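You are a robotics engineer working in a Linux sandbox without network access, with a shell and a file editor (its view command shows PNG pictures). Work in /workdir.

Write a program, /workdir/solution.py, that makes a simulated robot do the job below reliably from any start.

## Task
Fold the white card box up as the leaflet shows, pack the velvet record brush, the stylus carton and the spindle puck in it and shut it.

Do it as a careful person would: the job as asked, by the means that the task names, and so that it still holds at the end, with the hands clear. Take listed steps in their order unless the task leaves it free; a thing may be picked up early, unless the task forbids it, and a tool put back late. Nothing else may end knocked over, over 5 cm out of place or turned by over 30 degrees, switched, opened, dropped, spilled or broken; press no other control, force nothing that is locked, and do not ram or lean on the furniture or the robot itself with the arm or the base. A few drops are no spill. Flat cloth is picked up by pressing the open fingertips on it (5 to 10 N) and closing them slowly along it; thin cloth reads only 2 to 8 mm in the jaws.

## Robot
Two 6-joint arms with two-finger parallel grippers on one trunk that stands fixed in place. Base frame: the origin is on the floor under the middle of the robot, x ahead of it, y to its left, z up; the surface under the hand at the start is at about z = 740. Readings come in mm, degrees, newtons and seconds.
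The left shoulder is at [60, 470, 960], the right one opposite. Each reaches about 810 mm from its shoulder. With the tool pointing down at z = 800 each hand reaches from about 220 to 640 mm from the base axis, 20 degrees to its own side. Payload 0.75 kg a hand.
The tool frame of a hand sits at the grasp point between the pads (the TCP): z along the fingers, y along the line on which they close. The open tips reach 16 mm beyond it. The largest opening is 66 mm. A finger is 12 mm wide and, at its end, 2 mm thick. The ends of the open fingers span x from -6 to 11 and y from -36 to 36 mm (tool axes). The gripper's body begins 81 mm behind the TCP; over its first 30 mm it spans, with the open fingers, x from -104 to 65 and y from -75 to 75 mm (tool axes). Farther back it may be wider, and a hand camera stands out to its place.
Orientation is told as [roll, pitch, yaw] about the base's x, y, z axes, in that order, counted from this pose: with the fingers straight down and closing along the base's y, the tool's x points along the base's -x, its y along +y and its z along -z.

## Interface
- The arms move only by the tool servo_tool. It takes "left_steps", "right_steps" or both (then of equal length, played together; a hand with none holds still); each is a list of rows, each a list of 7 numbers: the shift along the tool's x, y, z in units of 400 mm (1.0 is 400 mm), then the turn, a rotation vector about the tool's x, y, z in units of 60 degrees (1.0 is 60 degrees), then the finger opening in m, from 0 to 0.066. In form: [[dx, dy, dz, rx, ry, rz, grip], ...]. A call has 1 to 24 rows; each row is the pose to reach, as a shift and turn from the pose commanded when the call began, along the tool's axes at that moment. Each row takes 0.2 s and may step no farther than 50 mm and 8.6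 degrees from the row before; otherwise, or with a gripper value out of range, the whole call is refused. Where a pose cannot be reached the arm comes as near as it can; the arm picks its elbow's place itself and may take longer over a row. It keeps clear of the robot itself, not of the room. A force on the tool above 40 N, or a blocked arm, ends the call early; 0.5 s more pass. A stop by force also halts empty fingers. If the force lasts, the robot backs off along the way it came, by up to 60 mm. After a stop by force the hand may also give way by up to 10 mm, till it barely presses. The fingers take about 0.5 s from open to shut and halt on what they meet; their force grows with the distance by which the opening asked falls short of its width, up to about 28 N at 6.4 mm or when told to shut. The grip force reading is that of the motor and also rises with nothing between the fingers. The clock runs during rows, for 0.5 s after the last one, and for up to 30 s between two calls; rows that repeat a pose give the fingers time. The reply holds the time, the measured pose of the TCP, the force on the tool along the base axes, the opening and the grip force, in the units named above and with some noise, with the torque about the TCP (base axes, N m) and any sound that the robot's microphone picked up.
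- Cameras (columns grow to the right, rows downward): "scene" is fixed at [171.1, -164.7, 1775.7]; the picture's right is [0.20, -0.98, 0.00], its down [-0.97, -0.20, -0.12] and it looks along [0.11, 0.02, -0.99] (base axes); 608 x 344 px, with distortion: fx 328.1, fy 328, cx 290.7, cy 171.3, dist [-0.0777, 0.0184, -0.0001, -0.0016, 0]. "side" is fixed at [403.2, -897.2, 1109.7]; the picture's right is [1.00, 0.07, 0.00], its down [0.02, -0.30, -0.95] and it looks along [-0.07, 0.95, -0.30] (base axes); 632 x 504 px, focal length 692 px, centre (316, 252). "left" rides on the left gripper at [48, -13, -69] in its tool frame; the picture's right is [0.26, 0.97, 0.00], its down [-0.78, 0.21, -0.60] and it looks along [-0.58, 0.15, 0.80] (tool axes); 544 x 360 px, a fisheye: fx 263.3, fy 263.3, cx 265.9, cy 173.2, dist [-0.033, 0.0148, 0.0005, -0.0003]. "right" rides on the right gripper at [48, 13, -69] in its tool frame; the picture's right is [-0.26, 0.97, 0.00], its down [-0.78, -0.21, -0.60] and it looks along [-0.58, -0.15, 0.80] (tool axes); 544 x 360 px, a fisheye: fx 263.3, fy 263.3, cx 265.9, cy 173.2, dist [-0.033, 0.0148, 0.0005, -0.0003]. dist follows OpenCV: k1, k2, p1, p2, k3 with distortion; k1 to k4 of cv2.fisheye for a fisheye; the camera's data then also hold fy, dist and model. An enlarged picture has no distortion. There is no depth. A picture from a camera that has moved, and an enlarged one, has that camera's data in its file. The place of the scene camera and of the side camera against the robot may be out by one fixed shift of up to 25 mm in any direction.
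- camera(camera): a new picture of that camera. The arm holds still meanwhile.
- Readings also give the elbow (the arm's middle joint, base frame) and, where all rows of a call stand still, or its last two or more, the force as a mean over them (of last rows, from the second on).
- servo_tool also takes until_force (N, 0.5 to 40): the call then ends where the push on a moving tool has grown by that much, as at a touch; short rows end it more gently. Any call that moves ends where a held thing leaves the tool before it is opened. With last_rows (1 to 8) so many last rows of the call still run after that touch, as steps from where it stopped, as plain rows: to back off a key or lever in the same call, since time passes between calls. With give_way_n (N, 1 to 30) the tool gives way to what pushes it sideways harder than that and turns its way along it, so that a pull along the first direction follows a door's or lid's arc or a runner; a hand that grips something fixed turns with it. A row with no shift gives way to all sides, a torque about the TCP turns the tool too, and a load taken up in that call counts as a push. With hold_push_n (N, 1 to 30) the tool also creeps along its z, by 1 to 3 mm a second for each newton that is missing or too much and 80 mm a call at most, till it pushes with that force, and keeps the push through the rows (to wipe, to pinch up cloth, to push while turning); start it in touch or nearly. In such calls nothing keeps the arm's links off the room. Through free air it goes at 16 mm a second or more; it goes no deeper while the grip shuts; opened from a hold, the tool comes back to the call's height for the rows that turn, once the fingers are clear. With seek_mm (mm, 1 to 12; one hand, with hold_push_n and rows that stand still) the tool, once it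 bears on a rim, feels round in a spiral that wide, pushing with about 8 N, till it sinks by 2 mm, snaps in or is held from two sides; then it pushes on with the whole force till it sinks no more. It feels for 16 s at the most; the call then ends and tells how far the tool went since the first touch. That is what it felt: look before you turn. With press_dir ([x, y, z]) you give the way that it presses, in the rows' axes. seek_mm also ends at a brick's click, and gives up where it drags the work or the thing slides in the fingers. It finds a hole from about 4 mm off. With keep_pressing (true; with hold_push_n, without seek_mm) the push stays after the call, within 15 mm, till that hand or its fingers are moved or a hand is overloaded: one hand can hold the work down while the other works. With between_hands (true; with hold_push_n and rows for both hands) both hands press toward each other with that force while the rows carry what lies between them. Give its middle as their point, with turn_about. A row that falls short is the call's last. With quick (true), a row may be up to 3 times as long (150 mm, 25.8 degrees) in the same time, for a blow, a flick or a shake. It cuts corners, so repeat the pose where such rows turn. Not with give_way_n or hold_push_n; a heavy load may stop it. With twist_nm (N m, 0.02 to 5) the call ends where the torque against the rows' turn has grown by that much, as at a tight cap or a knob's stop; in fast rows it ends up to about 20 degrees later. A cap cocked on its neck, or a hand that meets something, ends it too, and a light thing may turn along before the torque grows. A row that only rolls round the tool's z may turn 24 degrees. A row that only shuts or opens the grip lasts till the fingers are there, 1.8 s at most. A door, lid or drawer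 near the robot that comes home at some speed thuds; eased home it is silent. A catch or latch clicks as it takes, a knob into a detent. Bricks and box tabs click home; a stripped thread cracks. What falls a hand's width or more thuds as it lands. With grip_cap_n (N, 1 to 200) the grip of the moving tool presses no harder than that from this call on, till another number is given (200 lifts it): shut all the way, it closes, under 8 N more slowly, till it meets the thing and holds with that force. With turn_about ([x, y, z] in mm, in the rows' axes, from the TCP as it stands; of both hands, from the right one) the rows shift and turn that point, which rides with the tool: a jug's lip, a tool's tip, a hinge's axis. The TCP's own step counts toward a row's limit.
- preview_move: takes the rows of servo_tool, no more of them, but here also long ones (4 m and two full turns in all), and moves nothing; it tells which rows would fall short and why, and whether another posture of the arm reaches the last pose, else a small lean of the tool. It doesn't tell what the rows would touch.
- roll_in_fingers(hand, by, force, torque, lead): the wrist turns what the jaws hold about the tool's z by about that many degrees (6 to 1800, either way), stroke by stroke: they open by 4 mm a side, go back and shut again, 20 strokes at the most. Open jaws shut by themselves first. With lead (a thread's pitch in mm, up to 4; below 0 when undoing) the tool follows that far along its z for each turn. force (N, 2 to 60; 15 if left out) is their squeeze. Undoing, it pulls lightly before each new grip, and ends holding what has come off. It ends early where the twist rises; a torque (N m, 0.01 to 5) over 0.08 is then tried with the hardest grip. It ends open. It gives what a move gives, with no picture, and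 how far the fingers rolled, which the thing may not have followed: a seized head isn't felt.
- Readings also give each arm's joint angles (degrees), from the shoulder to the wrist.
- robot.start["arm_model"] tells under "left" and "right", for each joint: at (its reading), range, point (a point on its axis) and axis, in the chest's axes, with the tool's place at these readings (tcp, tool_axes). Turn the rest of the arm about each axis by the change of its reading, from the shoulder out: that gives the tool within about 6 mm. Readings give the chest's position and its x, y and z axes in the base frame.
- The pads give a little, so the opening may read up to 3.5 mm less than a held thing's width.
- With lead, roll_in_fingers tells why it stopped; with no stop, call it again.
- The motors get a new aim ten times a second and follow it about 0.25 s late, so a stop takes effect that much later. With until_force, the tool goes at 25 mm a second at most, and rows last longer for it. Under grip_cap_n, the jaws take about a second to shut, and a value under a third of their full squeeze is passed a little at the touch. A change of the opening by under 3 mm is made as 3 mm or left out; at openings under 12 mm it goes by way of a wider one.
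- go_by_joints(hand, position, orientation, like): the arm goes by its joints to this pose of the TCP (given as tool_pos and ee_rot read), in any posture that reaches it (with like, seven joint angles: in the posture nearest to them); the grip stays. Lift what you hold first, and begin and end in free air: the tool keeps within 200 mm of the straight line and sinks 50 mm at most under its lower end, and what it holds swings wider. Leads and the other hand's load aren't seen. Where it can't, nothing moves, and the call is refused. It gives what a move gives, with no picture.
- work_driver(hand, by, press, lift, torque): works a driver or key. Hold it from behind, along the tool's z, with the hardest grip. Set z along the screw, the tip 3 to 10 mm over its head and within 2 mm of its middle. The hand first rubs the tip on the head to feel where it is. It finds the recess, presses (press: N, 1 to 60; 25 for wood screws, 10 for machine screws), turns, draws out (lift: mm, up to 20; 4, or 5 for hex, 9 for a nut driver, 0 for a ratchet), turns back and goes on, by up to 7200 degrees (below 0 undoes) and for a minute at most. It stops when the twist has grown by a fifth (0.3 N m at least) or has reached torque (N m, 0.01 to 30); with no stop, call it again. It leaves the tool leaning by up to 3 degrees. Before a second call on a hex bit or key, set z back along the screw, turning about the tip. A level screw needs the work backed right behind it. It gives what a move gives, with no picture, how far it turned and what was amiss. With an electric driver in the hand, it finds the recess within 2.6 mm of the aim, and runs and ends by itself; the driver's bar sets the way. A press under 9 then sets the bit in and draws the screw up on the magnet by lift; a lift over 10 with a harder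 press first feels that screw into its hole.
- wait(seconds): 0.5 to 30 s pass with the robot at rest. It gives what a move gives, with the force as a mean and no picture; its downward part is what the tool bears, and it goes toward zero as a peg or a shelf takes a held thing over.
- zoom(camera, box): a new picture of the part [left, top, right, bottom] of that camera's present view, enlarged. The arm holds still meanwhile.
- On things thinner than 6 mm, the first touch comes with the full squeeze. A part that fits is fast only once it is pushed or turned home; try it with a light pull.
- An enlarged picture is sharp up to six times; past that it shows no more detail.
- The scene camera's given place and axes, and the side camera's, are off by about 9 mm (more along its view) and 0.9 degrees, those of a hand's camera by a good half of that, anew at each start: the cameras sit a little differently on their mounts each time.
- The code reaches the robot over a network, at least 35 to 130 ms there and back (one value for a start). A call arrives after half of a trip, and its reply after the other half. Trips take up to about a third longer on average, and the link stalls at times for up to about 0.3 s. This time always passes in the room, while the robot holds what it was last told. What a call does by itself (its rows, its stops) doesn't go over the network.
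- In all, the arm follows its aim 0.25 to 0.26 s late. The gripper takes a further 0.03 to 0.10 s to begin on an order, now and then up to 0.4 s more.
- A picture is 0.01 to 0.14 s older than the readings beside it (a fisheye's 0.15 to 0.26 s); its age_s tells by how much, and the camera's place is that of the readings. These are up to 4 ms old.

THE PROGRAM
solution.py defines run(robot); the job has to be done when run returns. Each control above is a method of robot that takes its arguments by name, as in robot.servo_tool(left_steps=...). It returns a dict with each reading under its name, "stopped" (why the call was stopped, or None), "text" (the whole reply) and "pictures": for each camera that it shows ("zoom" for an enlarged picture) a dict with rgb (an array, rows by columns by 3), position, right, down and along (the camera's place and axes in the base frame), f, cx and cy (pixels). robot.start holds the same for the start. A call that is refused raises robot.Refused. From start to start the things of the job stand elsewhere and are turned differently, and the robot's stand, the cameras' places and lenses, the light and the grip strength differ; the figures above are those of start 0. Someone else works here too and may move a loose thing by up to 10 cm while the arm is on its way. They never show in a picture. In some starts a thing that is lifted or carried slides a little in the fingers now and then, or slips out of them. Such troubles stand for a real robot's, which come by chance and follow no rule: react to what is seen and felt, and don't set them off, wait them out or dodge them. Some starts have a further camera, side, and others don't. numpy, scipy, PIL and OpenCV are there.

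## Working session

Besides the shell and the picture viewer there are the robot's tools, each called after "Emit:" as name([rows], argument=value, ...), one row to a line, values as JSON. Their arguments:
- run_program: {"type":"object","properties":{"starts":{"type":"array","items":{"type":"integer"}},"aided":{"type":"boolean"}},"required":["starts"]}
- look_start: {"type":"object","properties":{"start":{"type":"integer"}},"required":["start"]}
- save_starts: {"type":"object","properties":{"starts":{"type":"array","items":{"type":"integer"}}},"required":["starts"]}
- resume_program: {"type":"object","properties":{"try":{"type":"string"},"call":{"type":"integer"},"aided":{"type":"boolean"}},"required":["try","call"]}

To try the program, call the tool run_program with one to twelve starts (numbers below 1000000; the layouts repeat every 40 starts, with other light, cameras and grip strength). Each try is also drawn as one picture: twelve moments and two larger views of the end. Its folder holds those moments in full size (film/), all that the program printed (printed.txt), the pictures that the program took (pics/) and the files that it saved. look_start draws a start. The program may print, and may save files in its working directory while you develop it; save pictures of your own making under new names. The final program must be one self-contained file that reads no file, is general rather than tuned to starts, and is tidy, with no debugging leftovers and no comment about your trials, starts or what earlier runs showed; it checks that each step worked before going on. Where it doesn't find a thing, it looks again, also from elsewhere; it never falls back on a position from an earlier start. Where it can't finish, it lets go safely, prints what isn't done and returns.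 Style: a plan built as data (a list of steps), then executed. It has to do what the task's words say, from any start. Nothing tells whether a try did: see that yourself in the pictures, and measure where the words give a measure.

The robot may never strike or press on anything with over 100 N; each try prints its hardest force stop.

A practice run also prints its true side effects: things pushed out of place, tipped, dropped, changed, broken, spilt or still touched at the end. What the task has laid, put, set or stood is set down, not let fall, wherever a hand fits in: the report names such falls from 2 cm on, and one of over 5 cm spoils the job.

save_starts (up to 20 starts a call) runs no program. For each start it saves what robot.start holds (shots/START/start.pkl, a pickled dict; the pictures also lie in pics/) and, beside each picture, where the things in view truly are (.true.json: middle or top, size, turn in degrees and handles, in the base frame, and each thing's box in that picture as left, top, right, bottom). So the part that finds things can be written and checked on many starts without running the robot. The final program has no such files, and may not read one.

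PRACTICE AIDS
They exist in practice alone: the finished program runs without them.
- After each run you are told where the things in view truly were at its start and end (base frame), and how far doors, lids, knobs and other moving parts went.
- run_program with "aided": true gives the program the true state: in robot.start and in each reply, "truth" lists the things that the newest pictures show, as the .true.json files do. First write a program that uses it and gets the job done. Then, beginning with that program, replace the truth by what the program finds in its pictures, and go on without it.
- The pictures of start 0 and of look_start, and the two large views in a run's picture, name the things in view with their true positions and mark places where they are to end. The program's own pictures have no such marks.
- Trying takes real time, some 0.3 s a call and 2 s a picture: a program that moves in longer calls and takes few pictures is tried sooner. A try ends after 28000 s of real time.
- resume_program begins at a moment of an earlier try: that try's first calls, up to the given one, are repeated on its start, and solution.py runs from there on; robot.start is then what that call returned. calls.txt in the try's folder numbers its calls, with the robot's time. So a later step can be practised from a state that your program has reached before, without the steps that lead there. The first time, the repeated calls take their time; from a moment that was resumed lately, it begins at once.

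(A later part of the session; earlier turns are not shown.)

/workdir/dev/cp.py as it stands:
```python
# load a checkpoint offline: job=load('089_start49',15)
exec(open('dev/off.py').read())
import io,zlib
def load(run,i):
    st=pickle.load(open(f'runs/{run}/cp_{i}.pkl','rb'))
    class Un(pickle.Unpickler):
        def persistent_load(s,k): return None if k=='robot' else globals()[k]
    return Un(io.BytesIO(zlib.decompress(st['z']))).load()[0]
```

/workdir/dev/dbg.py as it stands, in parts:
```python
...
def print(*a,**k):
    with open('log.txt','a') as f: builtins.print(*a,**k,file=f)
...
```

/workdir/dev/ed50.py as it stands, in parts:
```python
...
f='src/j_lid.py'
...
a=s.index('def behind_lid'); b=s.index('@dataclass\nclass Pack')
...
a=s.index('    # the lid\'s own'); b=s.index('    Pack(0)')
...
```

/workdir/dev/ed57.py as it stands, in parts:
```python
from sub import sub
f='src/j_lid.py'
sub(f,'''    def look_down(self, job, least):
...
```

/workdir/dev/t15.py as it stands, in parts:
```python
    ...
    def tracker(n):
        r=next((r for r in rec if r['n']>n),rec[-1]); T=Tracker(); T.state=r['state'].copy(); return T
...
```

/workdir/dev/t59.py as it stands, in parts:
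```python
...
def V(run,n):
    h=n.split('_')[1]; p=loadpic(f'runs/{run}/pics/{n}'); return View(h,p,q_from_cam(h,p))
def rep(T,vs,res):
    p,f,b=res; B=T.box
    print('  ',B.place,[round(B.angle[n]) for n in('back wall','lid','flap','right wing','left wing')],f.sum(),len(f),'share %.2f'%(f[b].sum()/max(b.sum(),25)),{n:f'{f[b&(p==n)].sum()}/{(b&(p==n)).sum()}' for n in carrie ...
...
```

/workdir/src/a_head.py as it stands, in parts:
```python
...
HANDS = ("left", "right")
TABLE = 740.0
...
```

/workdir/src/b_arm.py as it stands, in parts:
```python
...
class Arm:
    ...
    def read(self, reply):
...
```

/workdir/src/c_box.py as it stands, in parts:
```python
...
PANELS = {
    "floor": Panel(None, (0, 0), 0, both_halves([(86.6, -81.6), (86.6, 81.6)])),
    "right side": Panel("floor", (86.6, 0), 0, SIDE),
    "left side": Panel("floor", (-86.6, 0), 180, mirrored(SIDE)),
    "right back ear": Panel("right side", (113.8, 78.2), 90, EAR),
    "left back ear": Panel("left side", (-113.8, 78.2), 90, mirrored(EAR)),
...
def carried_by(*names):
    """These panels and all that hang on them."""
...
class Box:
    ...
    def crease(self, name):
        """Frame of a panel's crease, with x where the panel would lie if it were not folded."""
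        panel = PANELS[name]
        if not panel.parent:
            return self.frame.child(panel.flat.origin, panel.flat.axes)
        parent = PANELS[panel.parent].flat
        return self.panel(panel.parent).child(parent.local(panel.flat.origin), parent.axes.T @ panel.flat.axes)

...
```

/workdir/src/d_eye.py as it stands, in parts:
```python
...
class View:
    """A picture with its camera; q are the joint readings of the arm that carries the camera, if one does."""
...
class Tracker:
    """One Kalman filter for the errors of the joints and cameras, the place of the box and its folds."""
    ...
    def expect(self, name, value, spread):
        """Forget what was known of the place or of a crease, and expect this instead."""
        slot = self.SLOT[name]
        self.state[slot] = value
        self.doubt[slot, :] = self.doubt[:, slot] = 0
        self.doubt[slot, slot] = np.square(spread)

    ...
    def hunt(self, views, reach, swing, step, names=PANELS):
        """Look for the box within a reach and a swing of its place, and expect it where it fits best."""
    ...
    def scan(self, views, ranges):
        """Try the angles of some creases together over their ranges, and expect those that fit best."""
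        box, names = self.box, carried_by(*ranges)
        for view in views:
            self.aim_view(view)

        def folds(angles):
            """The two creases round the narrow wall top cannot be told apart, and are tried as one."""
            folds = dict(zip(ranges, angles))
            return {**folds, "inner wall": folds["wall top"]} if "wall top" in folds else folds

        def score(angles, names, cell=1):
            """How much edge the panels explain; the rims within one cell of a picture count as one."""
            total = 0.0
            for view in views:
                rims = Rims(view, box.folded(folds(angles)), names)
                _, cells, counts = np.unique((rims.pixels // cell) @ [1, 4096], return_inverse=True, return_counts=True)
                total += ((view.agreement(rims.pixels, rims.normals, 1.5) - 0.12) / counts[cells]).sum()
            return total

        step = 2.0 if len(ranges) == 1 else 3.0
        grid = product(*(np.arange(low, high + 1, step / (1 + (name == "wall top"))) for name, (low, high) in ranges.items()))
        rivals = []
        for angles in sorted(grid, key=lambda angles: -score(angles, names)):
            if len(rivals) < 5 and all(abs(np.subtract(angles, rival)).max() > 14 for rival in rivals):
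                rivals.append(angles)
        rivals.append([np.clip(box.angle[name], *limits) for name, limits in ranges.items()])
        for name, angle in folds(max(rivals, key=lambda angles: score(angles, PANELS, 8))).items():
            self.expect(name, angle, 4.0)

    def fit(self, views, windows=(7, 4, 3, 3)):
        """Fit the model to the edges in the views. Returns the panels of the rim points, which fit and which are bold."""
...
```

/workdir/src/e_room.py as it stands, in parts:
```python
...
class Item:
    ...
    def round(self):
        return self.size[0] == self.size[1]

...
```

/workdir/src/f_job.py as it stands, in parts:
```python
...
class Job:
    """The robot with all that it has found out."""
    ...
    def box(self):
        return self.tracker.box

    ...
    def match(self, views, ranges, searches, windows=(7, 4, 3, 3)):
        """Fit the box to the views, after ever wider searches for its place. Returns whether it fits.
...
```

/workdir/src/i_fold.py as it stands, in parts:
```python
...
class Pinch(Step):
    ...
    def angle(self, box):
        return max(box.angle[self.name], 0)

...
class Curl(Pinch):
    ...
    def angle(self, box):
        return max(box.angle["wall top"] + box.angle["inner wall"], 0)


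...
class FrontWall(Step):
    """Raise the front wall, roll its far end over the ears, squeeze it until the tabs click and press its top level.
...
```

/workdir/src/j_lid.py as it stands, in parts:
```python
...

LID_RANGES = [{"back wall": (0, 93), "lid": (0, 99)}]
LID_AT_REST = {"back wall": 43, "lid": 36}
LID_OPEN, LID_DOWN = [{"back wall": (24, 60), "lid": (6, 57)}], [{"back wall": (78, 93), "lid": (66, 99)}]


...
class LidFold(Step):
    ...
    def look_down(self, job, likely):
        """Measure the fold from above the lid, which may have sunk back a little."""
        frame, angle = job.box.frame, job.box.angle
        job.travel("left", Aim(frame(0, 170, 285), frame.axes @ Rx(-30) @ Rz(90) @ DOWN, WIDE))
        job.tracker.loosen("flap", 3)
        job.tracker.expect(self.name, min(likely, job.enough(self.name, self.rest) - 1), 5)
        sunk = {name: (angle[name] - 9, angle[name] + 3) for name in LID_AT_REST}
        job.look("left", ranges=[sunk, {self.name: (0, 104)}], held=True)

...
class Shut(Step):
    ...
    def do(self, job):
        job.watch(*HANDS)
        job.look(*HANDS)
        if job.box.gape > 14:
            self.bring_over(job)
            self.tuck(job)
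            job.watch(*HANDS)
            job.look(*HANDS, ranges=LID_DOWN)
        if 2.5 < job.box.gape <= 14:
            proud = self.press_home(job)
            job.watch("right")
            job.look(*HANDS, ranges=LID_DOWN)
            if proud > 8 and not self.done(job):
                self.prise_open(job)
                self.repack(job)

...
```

View /workdir/pics/b.png

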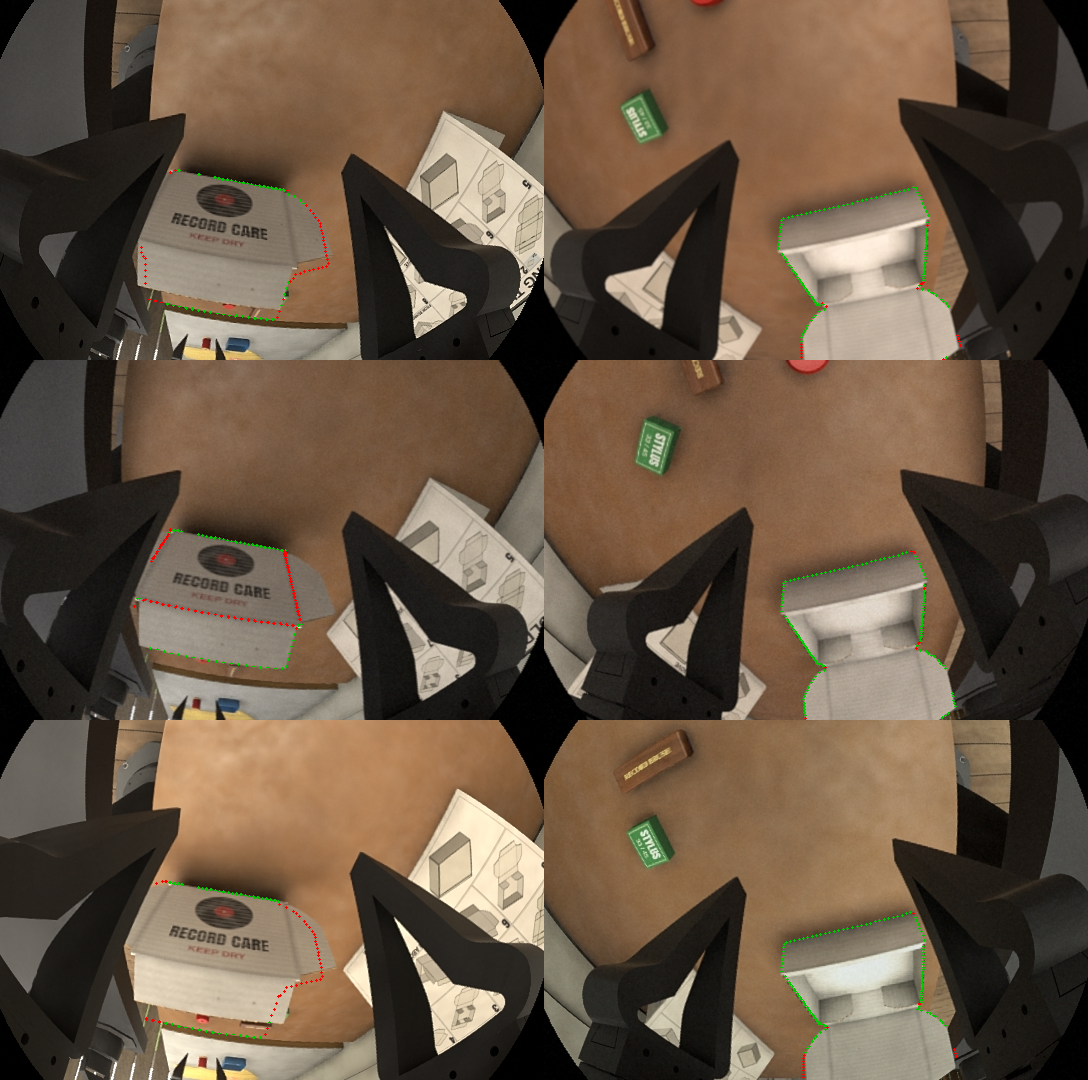

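View /workdir/pics/a.png

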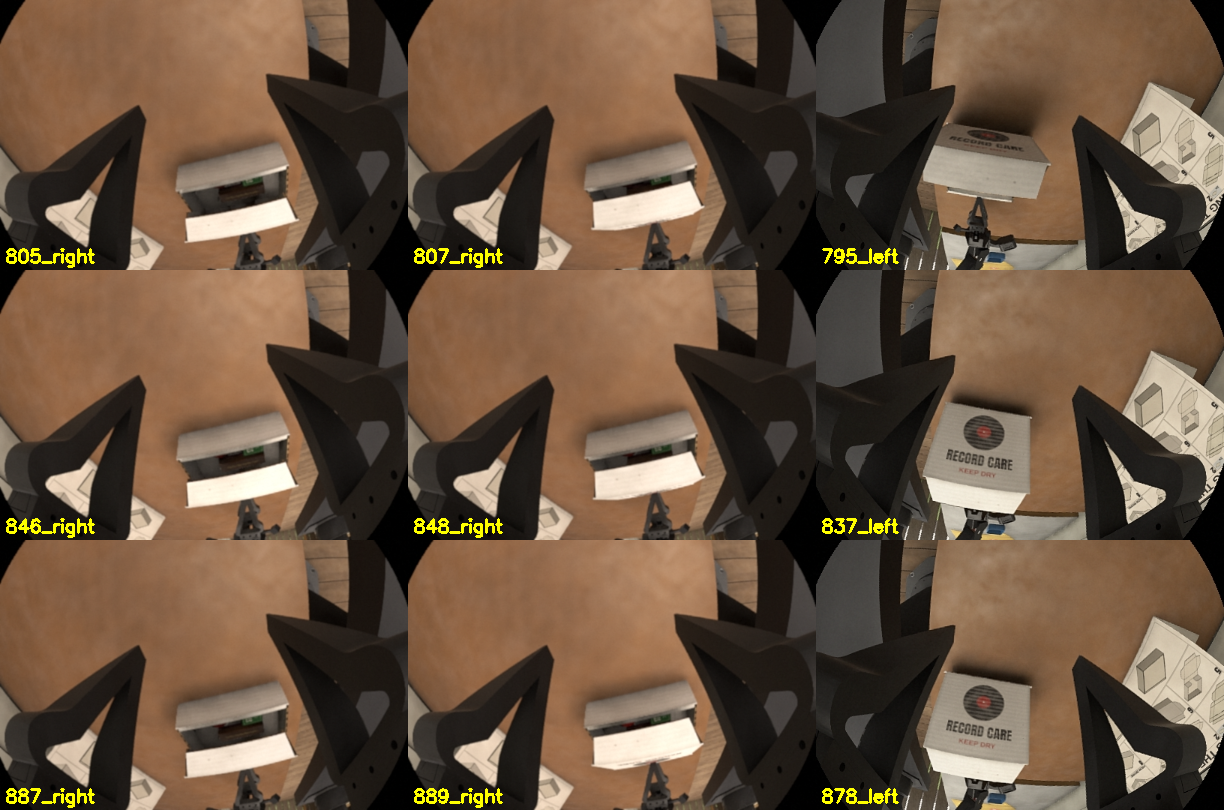

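```bash
cd /workdir && grep -n "def strike" -A26 src/c_box.py; python3 - <<'E'
import cv2,numpy as np
I=[]
for run,n in [(685,'788_right'),(685,'825_right'),(685,'866_right'),(685,'807_right'),(685,'848_right'),(685,'889_right'),(682,'732_right'),(682,'748_right'),(682,'750_right')]:
    i=cv2.imread(f'runs/123_start{run}/pics/{n}.png')[170:360,200:430]; i=cv2.resize(i,None,fx=2.2,fy=2.2,interpolation=cv2.INTER_CUBIC); cv2.putText(i,f'{run} {n}',(5,20),0,.6,(0,255,255),2); I.append(i)
cv2.imwrite('pics/a.png',np.vstack([np.hstack(I[k:k+3]) for k in range(0,9,3)]))
E
sed -n 740,830p runs/123_start685/calls.txt | tr '\n' ';' | cut -c1-2200
```

```text
91:    def strike(self, origin, rays, up, shut):
92-        """How far each ray goes before it meets the slab, and how light the card is there, from 0 to 1.
93-
94-        The inside of a box that is nearly shut is dark, and so are faces that overhang; the tall lid is then half lit.
95-        """
96-        slope = rays @ self.normals.T
97-        far = (self.limits - self.normals @ origin) / np.where(slope == 0, 1e-12, slope)
98-        entry = np.where(slope < 0, far, -np.inf)
99-        meets = (entry.max(1) < np.where(slope >= 0, far, np.inf).min(1)) & (entry.max(1) > 0)
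100-        light = self.white * np.where(self.normals @ up > -0.1, 1, self.shade)
101-        light[0] *= not shut
102-        return np.where(meets, entry.max(1), np.inf), light[entry.argmax(1)]
103-
104-
105-SOLIDS = {name: Solid(name) for name in PANELS}
106-
107-
108-class Box:
109-    """The box at a place (x, y, yaw) with its creases folded by the given angles."""
110-
111-    def __init__(self, place=(0, 0, 0), angle=()):
112-        self.place = np.array(place, float)
113-        self.angle = {**dict.fromkeys(PANELS, 0.0), **dict(angle)}
114-        self.frame = on_table(*place)
115-        self.panels = {}
116-
117-    @property
--
147:    def strike(self, origin, rays):
148-        """How far each ray goes before it meets the box, and how light the card is there."""
149-        nearest, light = np.full(len(rays), np.inf), np.zeros(len(rays))
150-        for name, solid in SOLIDS.items():
151-            panel = self.panel(name)
152-            far, there = solid.strike(panel.local(origin), rays @ panel.axes, panel.axes[2], self.gape < 38)
153-            light = np.where(far < nearest, there, light)
154-            nearest = np.minimum(far, nearest)
155-        return nearest, light
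156-
740 1991.3 s servo_tool;741 1992.4 s servo_tool;742 1996.6 s servo_tool;743 1996.7 s camera;744 1999.6 s servo_tool;745 1999.7 s camera;746 2004.6 s servo_tool;747 2006.6 s servo_tool;748 2008.0 s servo_tool;749 2009.4 s servo_tool;750 2010.8 s servo_tool;751 2012.2 s servo_tool;752 2013.9 s servo_tool;753 2015.7 s servo_tool;754 2017.5 s servo_tool;755 2018.7 s servo_tool;756 2020.0 s servo_tool;757 2021.0 s servo_tool;758 2022.6 s servo_tool;759 2024.7 s servo_tool;760 2029.9 s servo_tool;761 2033.9 s servo_tool;762 2034.0 s camera;763 2034.0 s camera;764 2044.8 s camera;765 2044.8 s camera;766 2076.2 s servo_tool;767 2077.6 s servo_tool;768 2077.6 s camera;769 2077.7 s camera;770 2084.9 s servo_tool;771 2085.0 s camera;772 2085.1 s camera;773 2088.7 s servo_tool;774 2090.3 s servo_tool;775 2090.3 s camera;776 2096.7 s servo_tool;777 2099.5 s servo_tool;778 2103.0 s servo_tool;779 2104.4 s servo_tool;780 2106.4 s servo_tool;781 2107.5 s servo_tool;782 2111.7 s servo_tool;783 2111.8 s camera;784 2114.4 s servo_tool;785 2114.4 s camera;786 2119.8 s servo_tool;787 2121.7 s servo_tool;788 2123.1 s servo_tool;789 2124.5 s servo_tool;790 2125.8 s servo_tool;791 2127.2 s servo_tool;792 2129.0 s servo_tool;793 2130.8 s servo_tool;794 2132.5 s servo_tool;795 2133.7 s servo_tool;796 2135.1 s servo_tool;797 2136.0 s servo_tool;798 2137.6 s servo_tool;799 2139.8 s servo_tool;800 2145.0 s servo_tool;801 2149.2 s servo_tool;802 2149.2 s camera;803 2149.3 s camera;804 2159.8 s camera;805 2159.9 s camera;806 2191.2 s servo_tool;807 2192.7 s servo_tool;808 2192.7 s camera;809 2192.8 s camera;810 2200.0 s servo_tool;811 2200.1 s camera;812 2200.2 s camera;813 2203.9 s servo_tool;814 2205.5 s servo_tool;815 2205.5 s camera;816 2212.0 s servo_tool;817 2214.7 s servo_tool;818 2218.3 s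 servo_tool;819 2219.7 s servo_tool;820 2221.7 s servo_tool;821 2222.8 s servo_tool;822 2227.0 s servo_tool;823 2227.1 s camera;824 2229.6 s servo_tool;825 2229.7 s camera;826 2235.0 s servo_tool;827 2235.9 s servo_tool;828 2237.9 s servo_tool;829 2239.5 s servo_tool;830 2240.8 s servo_tool;
```

View /workdir/pics/a.png

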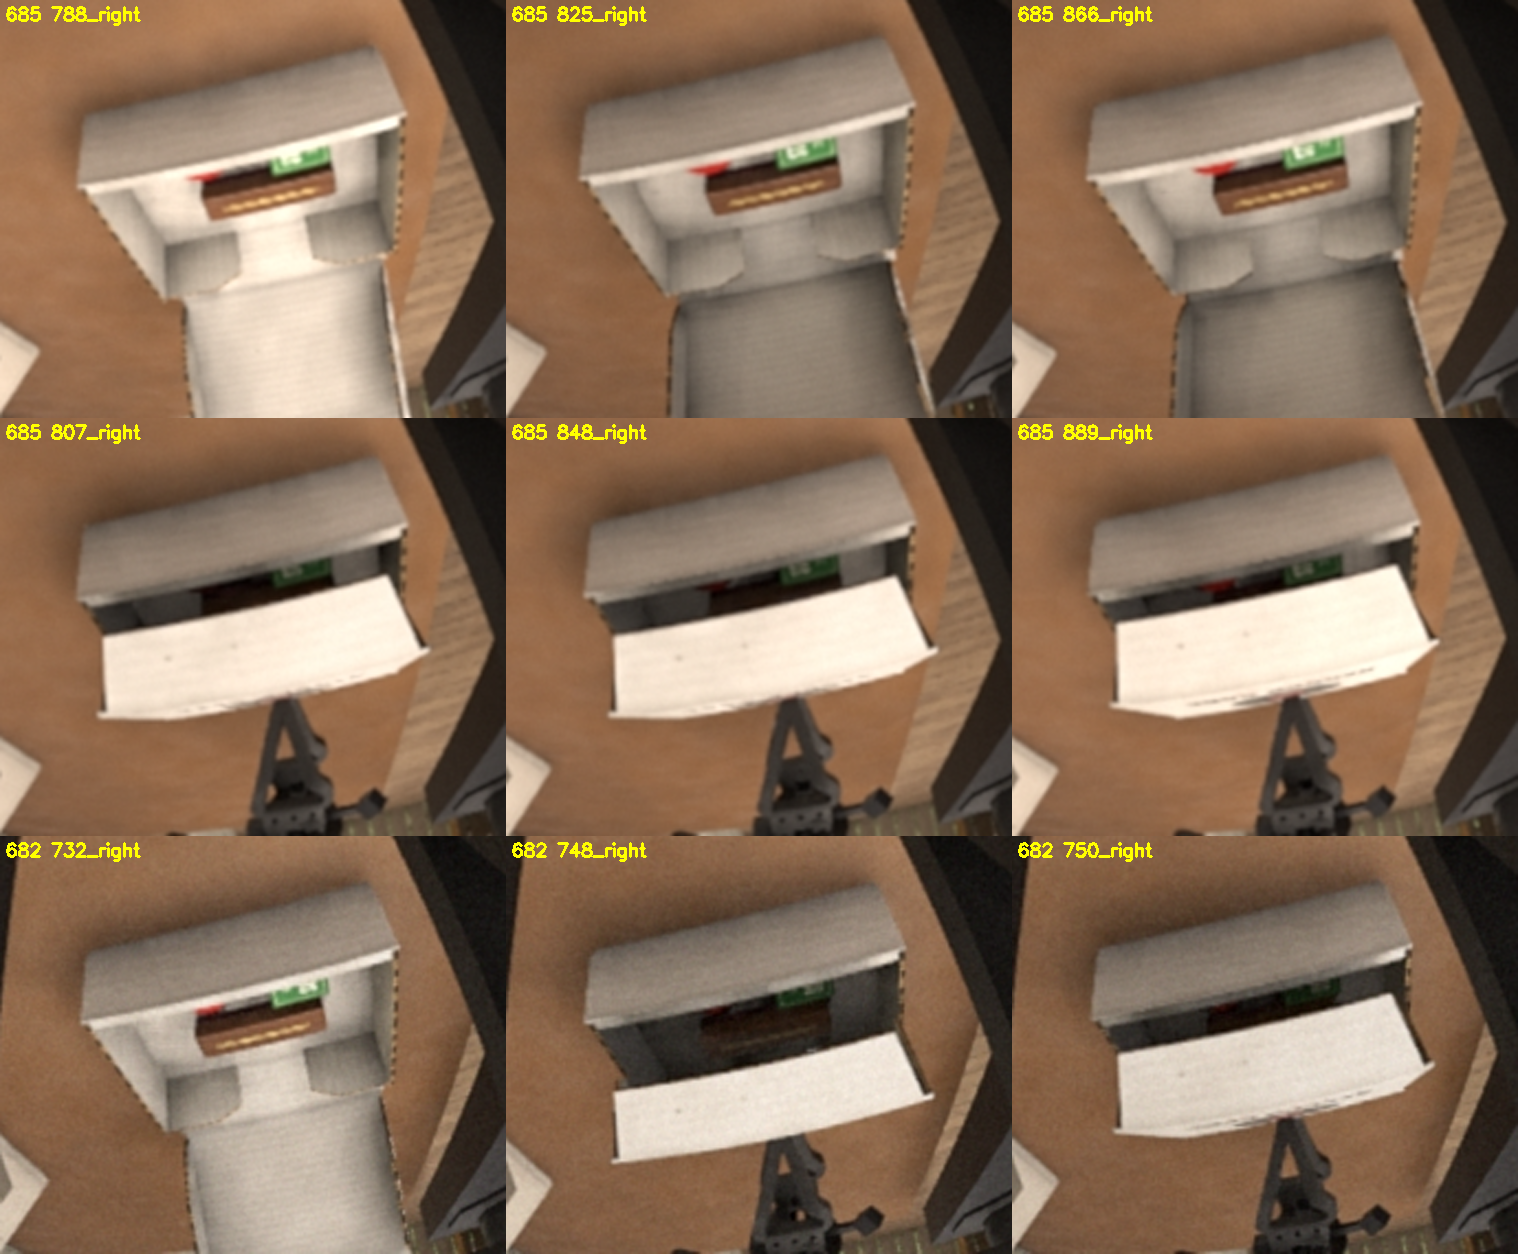

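```bash
cd /workdir && nproc; grep -n "shade" src/c_box.py; for s in 640 646 648 651 677 670; do echo == $s; grep -A40 "#### 20" runs/122_start$s/log.txt | grep "tuck" | sed 's/brush=[^ ]* //; s/carton=[^ ]* //; s/puck=[^ ]* //' | awk '{l=$0; sub(/<do:[0-9]*/,"",l); print l}' | grep "LID\|2599\|260[0-9]" | grep -v " r \[" | cut -c1-170; done
```

```text
2
89:        self.shade = 0.5 * (name == "lid")
100:        light = self.white * np.where(self.normals @ up > -0.1, 1, self.shade)
== 640
  647 tuck:2590 l [ 0.2 42.7 73.7] e [-0.6  1.4 -1.8] F [-4  7  4] o53.7/0.8 BW=88.2 LBE=90.5 RBE=90.8 LID=69.1
* 648 look:1233<tuck:2591 r ok 114/120 at [368.1  12.2   5.5] d[ 1.1 -2.8 -0.5] WT=87(+4~0.2) IW=93(-4~0.2) LID=69(-0~1.3)
  651 tuck:2599 l [ 0.3 41.3 74.6] e [-0.5 -0.1 -0.9] F [-3  5 -2] o53.7/0.4 box=(367,14,741,6,0) FL=58.7
  652 tuck:2599 l [ 0.5 41.  74.9] e [-0.4 -0.3 -0.5] F [-4  6 -2] o53.7/0.4 FL=74.6
  653 tuck:2599 l [ 0.6 40.4 75.6] e [-0.3 -0.9  0.1] F [-1  4 -2] o53.7/0.8 box=(368,12,741,6,0) BW=86.8 LID=69.0 FL=93.2
  654 tuck:2599 l [ 0.3 41.3 74.4] e [-0.6  0.5 -0. ] F [-5  9  5] o53.7/0.6 BW=85.3 LBE=89.3 RBE=89.3 LID=72.1 FL=103.5
  655 tuck:2599 l [-0.3 39.5 70. ] e [-1.2  0.4 -0.3] F [-6  9  4] o53.7/0.4 LID=77.1 FL=101.8
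  656 tuck:2599 l [-0.6 38.2 66.1] e [-1.5  0.2 -0.7] F [-6  8  5] o53.7/0.8 BW=86.6 LID=81.3 FL=100.7
  657 tuck:2601 l [-0.8 38.3 64.7] e [-1.7  0.6 -0.9] F [-5  6  6] o53.7/0.3 box=(366,14,741,6,0) LID=82.8 FL=92.7
  659 tuck:2604 l [-0.8 37.9 61. ] e [-1.7  0.8 -1.5] F [-6  7  5] o53.7/1.5 LID=87.1 FL=91.1
  660 tuck:2604 l [-0.7 37.4 58.5] e [-1.6  0.6 -2.4] F [-6  5  5] o54.0/1.3 LID=90.0 FL=89.3
  661 tuck:2605 l [ 1.3 38.7 67.2] e [ 0.4 -0.1  0.4] F [ 1 -2 -5] o53.5/0.0 
  662 tuck:2606 l [  2.   68.9 125.9] e [ 1.2  0.1 -0.9] F [ 7 -9 -4] o53.5/0.0 
== 646
  657 tuck:2590 l [ 1.7 41.4 73.7] e [-0.1  0.1 -1.8] F [-5  8  5] o53.5/0.2 box=(374,5,741,3,0) LID=67.5
* 658 look:1233<tuck:2591 r ok 132/135 at [368.2  11.2   4.1] d[-5.8  6.2  1.1] WT=87(+2~0.2) IW=92(-3~0.2) LID=68(-0~1.2)
  661 tuck:2599 l [ 1.4 40.6 73.7] e [-0.4 -0.6 -1.8] F [-5  6  2] o53.4/0.1 FL=56.1
  662 tuck:2599 l [ 0.9 39.4 74.2] e [-0.8 -1.8 -1.3] F [-3  5  3] o53.6/0.0 BW=89.2 LID=69.5 FL=72.3
  663 tuck:2599 l [ 0.9 39.2 74.2] e [-0.9 -2.1 -1.3] F [-3  5  4] o53.9/1.0 LID=72.1 FL=88.1
  664 tuck:2599 l [ 1.  40.4 72.6] e [-0.8 -0.3 -1.8] F [-6 12  6] o53.9/1.1 BW=85.9 RBE=89.4 LID=75.9 LBE=89.4 FL=99.1
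  665 tuck:2599 l [ 1.4 39.1 68.4] e [-0.4  0.1 -1.9] F [-5 10  5] o53.6/0.5 LID=80.2 FL=96.2
  666 tuck:2599 l [ 0.9 38.6 64.8] e [-0.8  0.7 -2. ] F [-5 10  5] o53.7/0.8 BW=86.9 LID=84.3 FL=92.3
  667 tuck:2601 l [ 1.  38.4 64.3] e [-0.8  0.9 -1.3] F [-7  7  7] o53.7/1.2 
  669 tuck:2604 l [ 1.1 37.7 59.7] e [-0.7  0.8 -2.7] F [-5  7  4] o53.8/0.9 LID=89.3 RW=91.8 FL=89.7
  670 tuck:2604 l [ 1.  37.3 58. ] e [-0.7  0.6 -2.9] F [-6  7  5] o53.6/0.7 LID=91.3 FL=88.2
  671 tuck:2605 l [ 1.8 39.6 64.9] e [ 0.   0.9 -1.9] F [-1  1 -6] o53.4/0.1 
  672 tuck:2606 l [  1.6  69.1 125.3] e [-0.1  0.4 -1.5] F [ 7 -9 -2] o53.4/0.0 
== 648
  679 tuck:2590 l [-0.9 43.6 72.4] e [-0.3  3.  -3.4] F [-1  4  0] o54.3/0.7 LBE=91.3 BW=86.4 RBE=91.0 LID=72.3
* 680 look:1233<tuck:2591 r ok 134/138 at [366.4  18.    4.2] d[ 2.4 -0.   0.2] WT=87(+3~0.2) IW=92(-4~0.2) LID=71(+1~1.3)
  683 tuck:2599 l [-2.1 41.2 74.4] e [-1.5  0.6 -1.4] F [ 4 -1 -6] o54.6/0.4 LID=68.6 FL=59.9
  684 tuck:2599 l [-2.9 40.3 76.1] e [-2.3 -0.3  0.3] F [ 3 -1 -6] o55.0/1.1 box=(363,16,742,4,0) BW=86.3 FL=78.4
  685 tuck:2599 l [-3.3 40.1 76.1] e [-2.7 -0.6  0.3] F [ 2  2 -3] o55.0/2.0 BW=85.0 LID=70.0 FL=93.2
  686 tuck:2599 l [-3.3 40.  74.7] e [-2.8 -0.1  0. ] F [-5  9  4] o54.6/0.7 LBE=89.4 RBE=89.4 LID=71.3 FL=107.8
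  687 tuck:2599 l [-3.1 38.  70.5] e [-2.5 -0.4  0. ] F [-5  9  7] o54.6/0.4 BW=85.9 LID=75.8
  688 tuck:2599 l [-3.  36.2 67.1] e [-2.4 -1.   0.1] F [-3  8  5] o54.8/1.1 LID=79.8 FL=104.1
  689 tuck:2601 l [-3.3 36.4 65.1] e [-2.7 -0.5 -0.7] F [-5  6  6] o54.8/0.9 LID=81.6 FL=92.8
  691 tuck:2604 l [-3.1 35.5 62.2] e [-2.5 -0.7 -0.4] F [-4  6  5] o55.0/1.6 BW=87.0 LID=85.1
  692 tuck:2604 l [-3.4 35.4 61.1] e [-2.8 -0.6  0.2] F [-3  4  6] o55.0/0.9 LID=86.3 FL=91.5
  693 tuck:2605 l [-2.6 38.4 65.6] e [-2.   0.4 -1.3] F [-1  0 -6] o54.3/0.2 
  694 tuck:2606 l [ -0.8  67.1 127.7] e [-0.2 -0.9  0.7] F [ 7 -9 -4] o54.3/0.0 
== 651
  687 tuck:2590 l [-0.5 42.1 72.8] e [-0.8  1.4 -3. ] F [-6  8  4] o54.2/0.4 LID=68.5
* 688 look:1233<tuck:2591 r ok 137/142 at [391.4   3.3   5.1] d[-0.6  5.3  1.1] WT=87(+3~0.2) IW=93(-3~0.2) LID=69(-0~1.2)
  691 tuck:2599 l [-1.1 39.9 73.8] e [-1.3 -0.7 -2. ] F [-5  6  1] o54.2/0.3 BW=89.5 LID=68.6 FL=58.6
  692 tuck:2599 l [-1.5 39.5 74.3] e [-1.8 -1.1 -1.5] F [-5  7  1] o54.2/1.4 BW=88.5 FL=71.1
  693 tuck:2599 l [-1.2 39.2 74.6] e [-1.4 -1.4 -1.3] F [-6  9  3] o54.6/1.0 box=(393,-5,741,4,0) BW=86.3 LID=71.9 FL=89.3
  694 tuck:2599 l [-1.1 40.  73.5] e [-1.4 -0.1 -1.2] F [-7 11  4] o54.2/0.7 LBE=89.4 RBE=89.6 LID=73.6 FL=103.3
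  695 tuck:2599 l [-1.1 38.  69.1] e [-1.4 -0.4 -1.4] F [-6 11  4] o54.2/0.2 LID=78.4 FL=101.3
  696 tuck:2599 l [-1.5 37.1 65.3] e [-1.8 -0.1 -1.7] F [-6 10  5] o54.2/0.3 LID=83.0 FL=96.1
  697 tuck:2601 l [-1.4 37.4 64.5] e [-1.6  0.4 -1.3] F [-5  6  6] o54.6/0.7 box=(393,-3,741,4,0) FL=92.5
  699 tuck:2604 l [-1.3 36.9 61.3] e [-1.6  0.6 -1.3] F [-6  8  4] o54.6/1.0 BW=87.2 LID=86.8 FL=91.3
  700 tuck:2604 l [-1.3 36.6 59.8] e [-1.5  0.6 -1.1] F [-5  8  4] o54.6/1.4 LID=88.9 FL=90.0
  701 tuck:2605 l [-0.7 38.6 66. ] e [-1.   0.6 -0.9] F [-1  1 -7] o54.2/0.0 
  702 tuck:2606 l [  0.3  68.7 127.5] e [0.1 0.7 0.6] F [ 7 -9 -4] o54.2/0.0 
== 677
  668 tuck:2590 l [ 0.9 42.5 73.6] e [-0.1  1.1 -1.9] F [-6  7  4] o53.9/0.4 LBE=91.5 BW=89.0 RBE=91.5 LID=68.3
* 669 look:1233<tuck:2591 r ok 107/113 at [365.8   9.7   3.6] d[ 0.8 -3.3 -0.4] WT=87(+3~0.2) IW=92(-3~0.2) LID=69(-0~1.3)
  672 tuck:2599 l [ 2.2 40.4 75. ] e [ 1.1 -0.9 -0.5] F [ 1  2 -6] o54.2/0.7 FL=61.9
  673 tuck:2599 l [ 2.3 38.7 76.7] e [ 1.2 -2.6  1.2] F [ 2  0 -6] o54.2/1.9 box=(366,9,742,4,0) BW=87.4 LID=68.4 FL=82.0
  674 tuck:2599 l [ 2.6 38.9 76.5] e [ 1.6 -2.4  1. ] F [ 2  2 -5] o54.2/1.1 BW=86.1 LID=69.4 FL=97.4
  675 tuck:2599 l [ 2.2 40.1 74.8] e [ 1.1 -0.7  0.3] F [-4  9  6] o53.9/0.8 LBE=89.4 RBE=89.5 LID=71.8 FL=109.2
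  676 tuck:2599 l [ 1.9 37.6 70.6] e [ 0.9 -1.4  0.3] F [-7  9  5] o54.2/0.3 LID=76.7
  677 tuck:2599 l [ 1.1 36.9 66.9] e [ 0.1 -1.   0.1] F [-5  8  5] o53.9/0.1 LID=80.7 FL=104.5
  678 tuck:2601 l [ 0.8 37.4 65.1] e [-0.2 -0.3 -0.5] F [-7  7  7] o54.2/0.8 box=(365,11,741,4,0) LID=82.7 FL=92.7
  680 tuck:2604 l [ 0.8 37.  61.4] e [-0.2  0.  -1. ] F [-6  7  6] o54.2/1.6 BW=87.2 LID=86.8 FL=91.2
  681 tuck:2604 l [-0.1 37.4 57.8] e [-1.2  0.7 -3.1] F [-6  7  5] o54.2/0.5 LID=91.1 FL=88.4
  682 tuck:2605 l [ 2.2 37.5 67.2] e [ 1.2 -1.2  0.4] F [ 1 -3 -6] o53.9/0.0 
  683 tuck:2606 l [  1.5  68.3 126.4] e [ 0.4 -0.5 -0.4] F [ 8 -9 -4] o53.9/0.1 
== 670
  796 tuck:2590 l [ 0.6 43.2 73.4] e [-0.2  1.9 -2.1] F [-5  8  4] o53.3/0.3 box=(368,20,741,10,0) BW=90.5 LID=65.4
* 797 look:1233<tuck:2591 r ok 169/176 at [359.8  17.6   9.2] d[-8.2 -2.4 -0.8] WT=87(+3~0.2) IW=92(-3~0.2) LID=66(-0~1.2)
  800 tuck:2599 l [ 1.1 41.9 74.5] e [ 0.3  0.6 -1. ] F [-4  5  2] o53.3/0.1 BW=89.5 LID=66.5 FL=62.7
  801 tuck:2599 l [ 1.1 39.5 76.1] e [ 0.3 -1.8  0.6] F [-1  3  0] o53.6/1.2 box=(368,18,742,10,0) BW=87.9 LID=67.5 FL=79.2
  802 tuck:2599 l [ 1.2 39.6 76. ] e [ 0.4 -1.7  0.5] F [-3  9  2] o53.6/1.3 LID=68.4 FL=96.3
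  803 tuck:2599 l [ 1.1 40.5 74. ] e [ 0.3 -0.2 -0.4] F [-5 10  6] o53.3/0.4 BW=85.4 RBE=90.1 LBE=90.0 LID=72.4 FL=102.2
  804 tuck:2599 l [ 1.1 38.7 69.8] e [ 0.2 -0.4 -0.5] F [-4  9  6] o53.3/0.6 LID=77.3 FL=103.2
  805 tuck:2599 l [ 0.7 37.3 66.1] e [-0.2 -0.6 -0.7] F [-5  8  4] o53.3/0.6 BW=86.7 LID=81.6 FL=97.0
  806 tuck:2601 l [ 0.6 37.4 65.1] e [-0.2 -0.3 -0.6] F [-4  5  6] o53.6/0.2 FL=92.7
  808 tuck:2604 l [ 0.7 36.9 61.4] e [-0.1 -0.1 -1.1] F [-6  7  5] o53.8/1.9 LID=86.5 FL=91.4
  809 tuck:2604 l [ 0.5 37.4 59.9] e [-0.3  0.6 -0.9] F [-5  7  5] o53.6/1.8 RW=95.1 LID=88.6 FL=90.2
  810 tuck:2605 l [ 1.9 37.5 67.9] e [ 1.1 -1.2  1. ] F [ 3 -5 -7] o53.3/0.1 
  811 tuck:2606 l [  0.8  68.3 125.5] e [-0.  -0.4 -1.3] F [  7 -10  -5] o53.3/0.0 
```

```bash
cd /workdir && python3 - <<'E'
def sub(f,a,b):
    s=open(f).read(); assert s.count(a)==1,(f,a,s.count(a)); open(f,'w').write(s.replace(a,b))
sub('src/c_box.py','self.shade = 0.5 * (name == "lid")','self.shade = 0.5 * (name == "lid" or "wing" in name)')
E
cat >> dev/t59.py <<'E'
for run,names in (('123_start685',['807_right','848_right','889_right']),('123_start682',['750_right']),('123_start683',['784_right'])):
    for n in names:
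        T=Tracker(); T.state,T.doubt=[a.copy() for a in TS[run]]
        for k,a,s in (('back wall',89,2),('lid',67,5),('flap',54,5),('right wing',95,2),('left wing',95,2)): T.expect(k,a,s)
        vs=[V(run,n)]; T.hunt(vs,30,6,3,[k for k in PANELS if k not in carried_by('back wall')]); T.scan(vs,{'lid':(55,82)})
        res=T.fit(vs); print(run,n,'gape %.1f'%T.box.gape, 'crease z %.1f'%(T.box.crease('flap').origin[2]-TABLE)); rep(T,vs,res)
E
time python3 dev/t59.py | grep -v "^   .*\[0, 0, 1" | cut -c1-190
```

```text
123_start685
('570_left', '571_right')
   [367.56  12.11   2.09] [40, 40, 23, 0, 0] 262 312 share 0.92 {'back wall': '3/4', 'lid': '0/2', 'right wing': '15/16', 'left wing': '15/16', 'flap': '46/52'}
('590_left', '591_right')
   [366.4   12.88   2.14] [40, 40, 21, 0, 0] 263 307 share 0.93 {'back wall': '4/4', 'lid': '0/2', 'right wing': '15/16', 'left wing': '15/16', 'flap': '43/48'}
123_start682
('547_left', '548_right')
   [360.51  26.04   1.19] [49, 29, 19, 0, 0] 239 299 share 0.95 {'back wall': '6/6', 'lid': '2/3', 'right wing': '15/16', 'left wing': '17/17', 'flap': '26/29'}
123_start683
('586_left', '587_right')
   [357.67  34.35   3.67] [51, 37, 22, 0, 0] 195 257 share 0.76 {'back wall': '29/30', 'lid': '24/28', 'right wing': '8/45', 'left wing': '8/12', 'flap': '30/43'}
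123_start685 807_right gape 23.0 crease z 114.6
   [364.34  10.71   2.61] [89, 68, 55, 95, 95] 121 128 share 0.95 {'back wall': '0/0', 'lid': '31/38', 'right wing': '1/1', 'left wing': '0/0', 'flap': '25/25'}
123_start685 848_right gape 23.4 crease z 115.7
   [365.58   3.16   2.1 ] [87, 69, 56, 95, 95] 127 130 share 0.98 {'back wall': '0/0', 'lid': '34/36', 'right wing': '1/1', 'left wing': '0/0', 'flap': '26/27'}
123_start685 889_right gape 21.5 crease z 111.0
   [366.85  -6.65   1.83] [87, 71, 56, 95, 96] 136 142 share 0.96 {'back wall': '0/0', 'lid': '34/36', 'right wing': '1/1', 'left wing': '5/5', 'flap': '29/30'}
123_start682 750_right gape 22.4 crease z 113.2
   [358.38  22.47   2.19] [88, 70, 55, 95, 95] 98 106 share 0.92 {'back wall': '0/0', 'lid': '31/36', 'right wing': '2/2', 'left wing': '0/0', 'flap': '16/16'}
123_start683 784_right gape 21.8 crease z 111.8
   [358.96  32.94   3.3 ] [88, 70, 54, 95, 95] 99 105 share 0.94 {'back wall': '0/0', 'lid': '34/37', 'right wing': '1/1', 'left wing': '0/0', 'flap': '15/15'}
real	0m47.153s
user	0m51.324s
sys	0m0.128s
```

```bash
cd /workdir && python3 - <<'E'
def sub(f,a,b):
    s=open(f).read(); assert s.count(a)==1,(f,a,s.count(a)); open(f,'w').write(s.replace(a,b))
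sub('src/d_eye.py','        step = 2.0 if len(ranges) == 1 else 3.0\n','        step = 3.0 if len(ranges) > 1 else 1.0 if "lid" in ranges else 2.0\n')
sub('src/j_lid.py','''LID_RANGES = [{"back wall": (0, 93), "lid": (0, 99)}]
LID_AT_REST = {"back wall": 43, "lid": 36}
LID_OPEN, LID_DOWN = [{"back wall": (24, 60), "lid": (6, 57)}], [{"back wall": (78, 93), "lid": (66, 99)}]
''','''LID_RANGES = [{"back wall": (0, 93), "lid": (0, 99)}, {"lid": (0, 99)}]
LID_OPEN = [{"back wall": (24, 60), "lid": (6, 57)}, {"lid": (6, 57)}]
LID_DOWN = [{"back wall": (78, 93), "lid": (66, 99)}]
LID_AT_REST = {"back wall": 43, "lid": 36}
''')
sub('src/j_lid.py','ranges=[sunk, {self.name: (0, 104)}]','ranges=[sunk, {"lid": sunk["lid"]}, {self.name: (0, 104)}]')
sub('src/j_lid.py','if 2.5 < job.box.gape <= 14:','if job.box.gape <= 14:')
E
cat > dev/t60.py <<'E'
import sys; RUNS=sys.argv[1:]; sys.argv=sys.argv[:1]
exec(open('dev/rp.py').read())
for RUN in RUNS:
  out=[]
  for r in pickle.load(open(f'runs/122_start{RUN}/rec.pkl','rb')):
    tr=r['truth']
    if tr.get('BW',0)<20 or r['views'][0][0]=='scene': continue
    job=Job(R); job.tracker.state=r['state'].copy(); job.tracker.doubt=r['doubt'].copy(); job.locked.update(FrontWall.HOME); job.calibrated=set(HANDS)
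    vs=[View(*v) for v in r['views']]; rg,se=r['args'][:2]; rg=list(rg)
    if rg and len(rg[0])==2 and rg[0]['lid'][0]<60: rg.insert(1,{'lid':rg[0]['lid']})
    ok=job.match(vs,rg,se[:1]); T,p,f=LAST; b=T.box
    e=[round(b.angle[n]-tr.get(k,0)) for n,k in(('back wall','BW'),('lid','LID'),('flap','FL'),('right wing','RW'),('left wing','LW'))]
    out.append(f"{r['n']}{'' if ok else ' FAIL'} {f.sum()/max(len(f),1):.2f}"+(f' {e}' if abs(e[0]+e[1])>2 or max(map(abs,e[2:]))>5 or not ok else ''))
  print(RUN,'; '.join(out),flush=True)
E
sed -i '/^for run,names in/,$d' dev/t59.py
export OMP_NUM_THREADS=1 OPENBLAS_NUM_THREADS=1
(timeout 200 python3 dev/t60.py 651 654 640 646 670 > /tmp/o1 2>&1 &) ; python3 dev/t59.py | grep -v "^   .*\[0, 0, 1" | cut -c1-190; timeout 140 python3 dev/t60.py 648 649 677 669; cat /tmp/o1
```

```text
123_start685
('570_left', '571_right')
   [367.56  12.11   2.09] [40, 40, 23, 0, 0] 262 312 share 0.92 {'back wall': '3/4', 'lid': '0/2', 'right wing': '15/16', 'left wing': '15/16', 'flap': '46/52'}
('590_left', '591_right')
   [366.4   12.88   2.14] [40, 40, 21, 0, 0] 263 307 share 0.93 {'back wall': '4/4', 'lid': '0/2', 'right wing': '15/16', 'left wing': '15/16', 'flap': '43/48'}
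123_start682
('547_left', '548_right')
   [360.51  26.04   1.19] [49, 29, 19, 0, 0] 239 299 share 0.95 {'back wall': '6/6', 'lid': '2/3', 'right wing': '15/16', 'left wing': '17/17', 'flap': '26/29'}
123_start683
('586_left', '587_right')
   [362.9   31.94   3.18] [49, 30, 17, 0, 0] 277 300 share 0.96 {'back wall': '6/6', 'lid': '2/4', 'right wing': '16/16', 'left wing': '13/13', 'flap': '27/28'}
648 508 0.90; 513 0.94; 527 0.80; 542 0.81; 548 0.88; 564 0.73; 576 0.73 [-2, -1, -1, 0, -1]; 583 0.86; 589 0.80; 598 0.84; 605 0.89; 615 0.93; 626 0.88; 635 0.86; 645 0.88; 653 0.81; 663 0.89; 666 0.85; 669 0.96; 678 0.96; 680 0.97; 698 0.98 [-3, 3, -38, 0, 3]; 709 0.97 [1, -1, -34, 0, 3]
649 505 0.94; 509 0.96; 525 0.84; 538 0.80; 544 0.91; 560 0.80; 575 0.74 [1, -4, 1, 0, 0]; 582 0.88; 588 0.74; 598 0.84; 605 0.84; 615 0.96; 625 0.87; 633 0.84; 644 0.86; 652 0.87; 662 0.87; 665 0.91; 669 0.90; 678 0.99; 680 0.99; 698 0.99 [0, 0, -34, 1, 2]; 707 0.93 [4, -5, -32, 2, 2]
677 500 0.93; 505 0.92; 519 0.80; 532 0.78; 538 0.91; 553 0.77; 568 0.72 [1, -5, 1, 0, 2]; 575 0.73; 581 0.75; 591 0.82; 598 0.88; 607 0.93; 617 0.86; 625 0.82; 635 0.84; 642 0.85; 652 0.82; 655 0.73; 658 0.96; 667 0.99; 669 0.95; 687 0.98 [1, -2, -33, 1, 2]
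651 504 0.98; 509 0.97; 523 FAIL 0.75 [-1, 1, 9, 0, 0]; 530 0.97; 535 0.97; 551 0.82; 557 0.98; 573 0.81; 586 0.83; 593 0.88; 599 0.85; 609 0.87; 616 0.90; 625 1.00; 635 0.89; 643 0.84; 652 0.87; 660 0.83; 670 0.91; 673 0.91; 677 1.00; 686 0.99; 688 0.96; 706 1.00 [-2, 2, -35, 1, 2]; 715 0.99 [4, -4, -33, 1, 2]
654 485 0.93; 489 0.95; 503 0.79; 510 0.92 [0, 0, 6, -1, 0]; 514 0.95; 533 0.76; 539 0.89; 554 0.71; 568 0.74 [2, -6, 3, 1, 0]; 575 0.88; 581 0.74; 591 0.81; 598 0.84; 608 0.96; 618 0.86; 625 0.85; 635 0.84; 646 0.92; 657 0.86; 660 0.82; 663 0.97; 672 0.99; 674 0.99; 692 0.96 [0, 0, -36, 0, 2]; 701 0.96 [3, -3, -34, 0, 2]
640 477 0.96; 482 0.96; 496 0.86; 511 0.77 [-1, 5, -1, 8, 0]; 517 0.95 [-1, 1, 1, 8, 0]; 535 0.70 [-3, 5, -1, 8, 0]; 547 0.82 [1, -5, 2, 0, 1]; 554 0.77; 560 0.78; 569 0.82; 576 0.87; 586 0.94; 596 0.84; 604 0.86; 613 0.89; 622 0.92; 631 0.87; 634 0.86; 637 0.95; 646 0.99; 648 0.95; 666 0.98 [0, -1, -34, 0, 2]; 675 0.92 [3, -5, -32, 1, 2]
```

```bash
cd /workdir && pkill -f t60.py; grep -h "^\* \(511\|517\|535\|547\|554\) " runs/122_start640/log.txt | cut -c1-220; grep -h "^\* \(568\|575\|581\|655\) " runs/122_start677/log.txt | cut -c1-200; cat src/*.py > solution.py; python3 -m py_compile solution.py; timeout 100 python3 dev/t53.py 2>&1 | tail -5 | cut -c1-200; cp -r src bak/src_124; cp solution.py bak/solution_124.py
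```

```text
* 511 look:1233<look_down:2312 l ok 100/130 at [367.6  17.3   5.5] d[ 1.6 -0.7 -0.5] WT=87(+4~0.2) IW=93(-4~0.2) BW=35(+1~1.5) LID=34(-5~2.0) RW=102(-8~4.0)
* 517 look:1233<approach:1306 r+l ok 249/261 at [368.2  16.5   5.5] d[ 1.2 -2.5 -0.5] WT=87(+4~0.2) IW=93(-4~0.2) RW=102(-8~4.2)
* 535 look:1233<look_down:2312 l ok 106/150 at [367.3  17.6   5.6] d[ 0.3 -0.4 -0.4] WT=87(+4~0.2) IW=93(-4~0.2) BW=35(+1~1.7) LID=34(-3~2.2) RW=102(-8~4.5) LW=68(-0~1.7)
* 547 look:1233<look_down:2312 l ok 138/168 at [367.4  17.8   5.2] d[ 0.4 -0.2 -0.8] WT=87(+4~0.2) IW=93(-4~0.2) BW=37(-1~1.7) LID=29(+5~2.2) LW=97(-1~1.2)
* 554 look:1233<approach:1306 r+l ok 155/201 at [368.2  18.2   5.3] d[ 1.2 -0.8 -0.7] WT=87(+4~0.2) IW=93(-4~0.2)
* 568 look:1233<look_down:2312 l ok 121/168 at [364.9  16.6   3.6] d[-0.1 -1.4 -0.4] WT=87(+3~0.2) IW=92(-3~0.2) BW=35(-1~1.7) LID=29(+5~2.3) LW=98(-2~1.3)
* 575 look:1233<approach:1306 r+l ok 144/197 at [365.2  16.5   3.6] d[ 0.2 -1.5 -0.4] WT=87(+3~0.2) IW=92(-3~0.2)
* 581 look:1233<look_down:2312 l ok 130/174 at [364.6  16.3   3.6] d[-0.4 -1.7 -0.4] WT=87(+3~0.2) IW=92(-3~0.2) BW=33(+1~1.6) LID=32(-1~2.2) FL=14(+0~2.0)
* 655 look:1233<approach:1306 r+l ok 152/209 at [364.3  16.3   3.6] d[-0.7 -0.7 -0.4] WT=87(+3~0.2) IW=92(-3~0.2)
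(405, 5, 2) 44 38 | m-13 q79 r192 h212 l223 | fold the right wing in: the left hand does not reach [512. 144. 892.]
(405, 5, 2) 37 28 | m-13 q79 r192 h212 l223 | m-13 q94 r279 h101 l140 | m25 q82 r236 h95 l300 | m25 q115 r239 h203 l281
(345, 35, -5) 43 35 | m13 q78 r209 h212 l220 | m24 q101 r290 h91 l176 | m24 q76 r229 h84 l300 | m24 q103 r258 h203 l300
(345, 35, -5) 44 38 | m13 q78 r209 h212 l220 | m24 q106 r298 h91 l180 | m24 q76 r227 h84 l300 | m24 q103 r266 h203 l300
(345, 35, -5) 37 28 | m13 q78 r209 h212 l220 | m24 q90 r275 h101 l156 | m24 q75 r237 h95 l300 | m24 q103 r240 h203 l300
```

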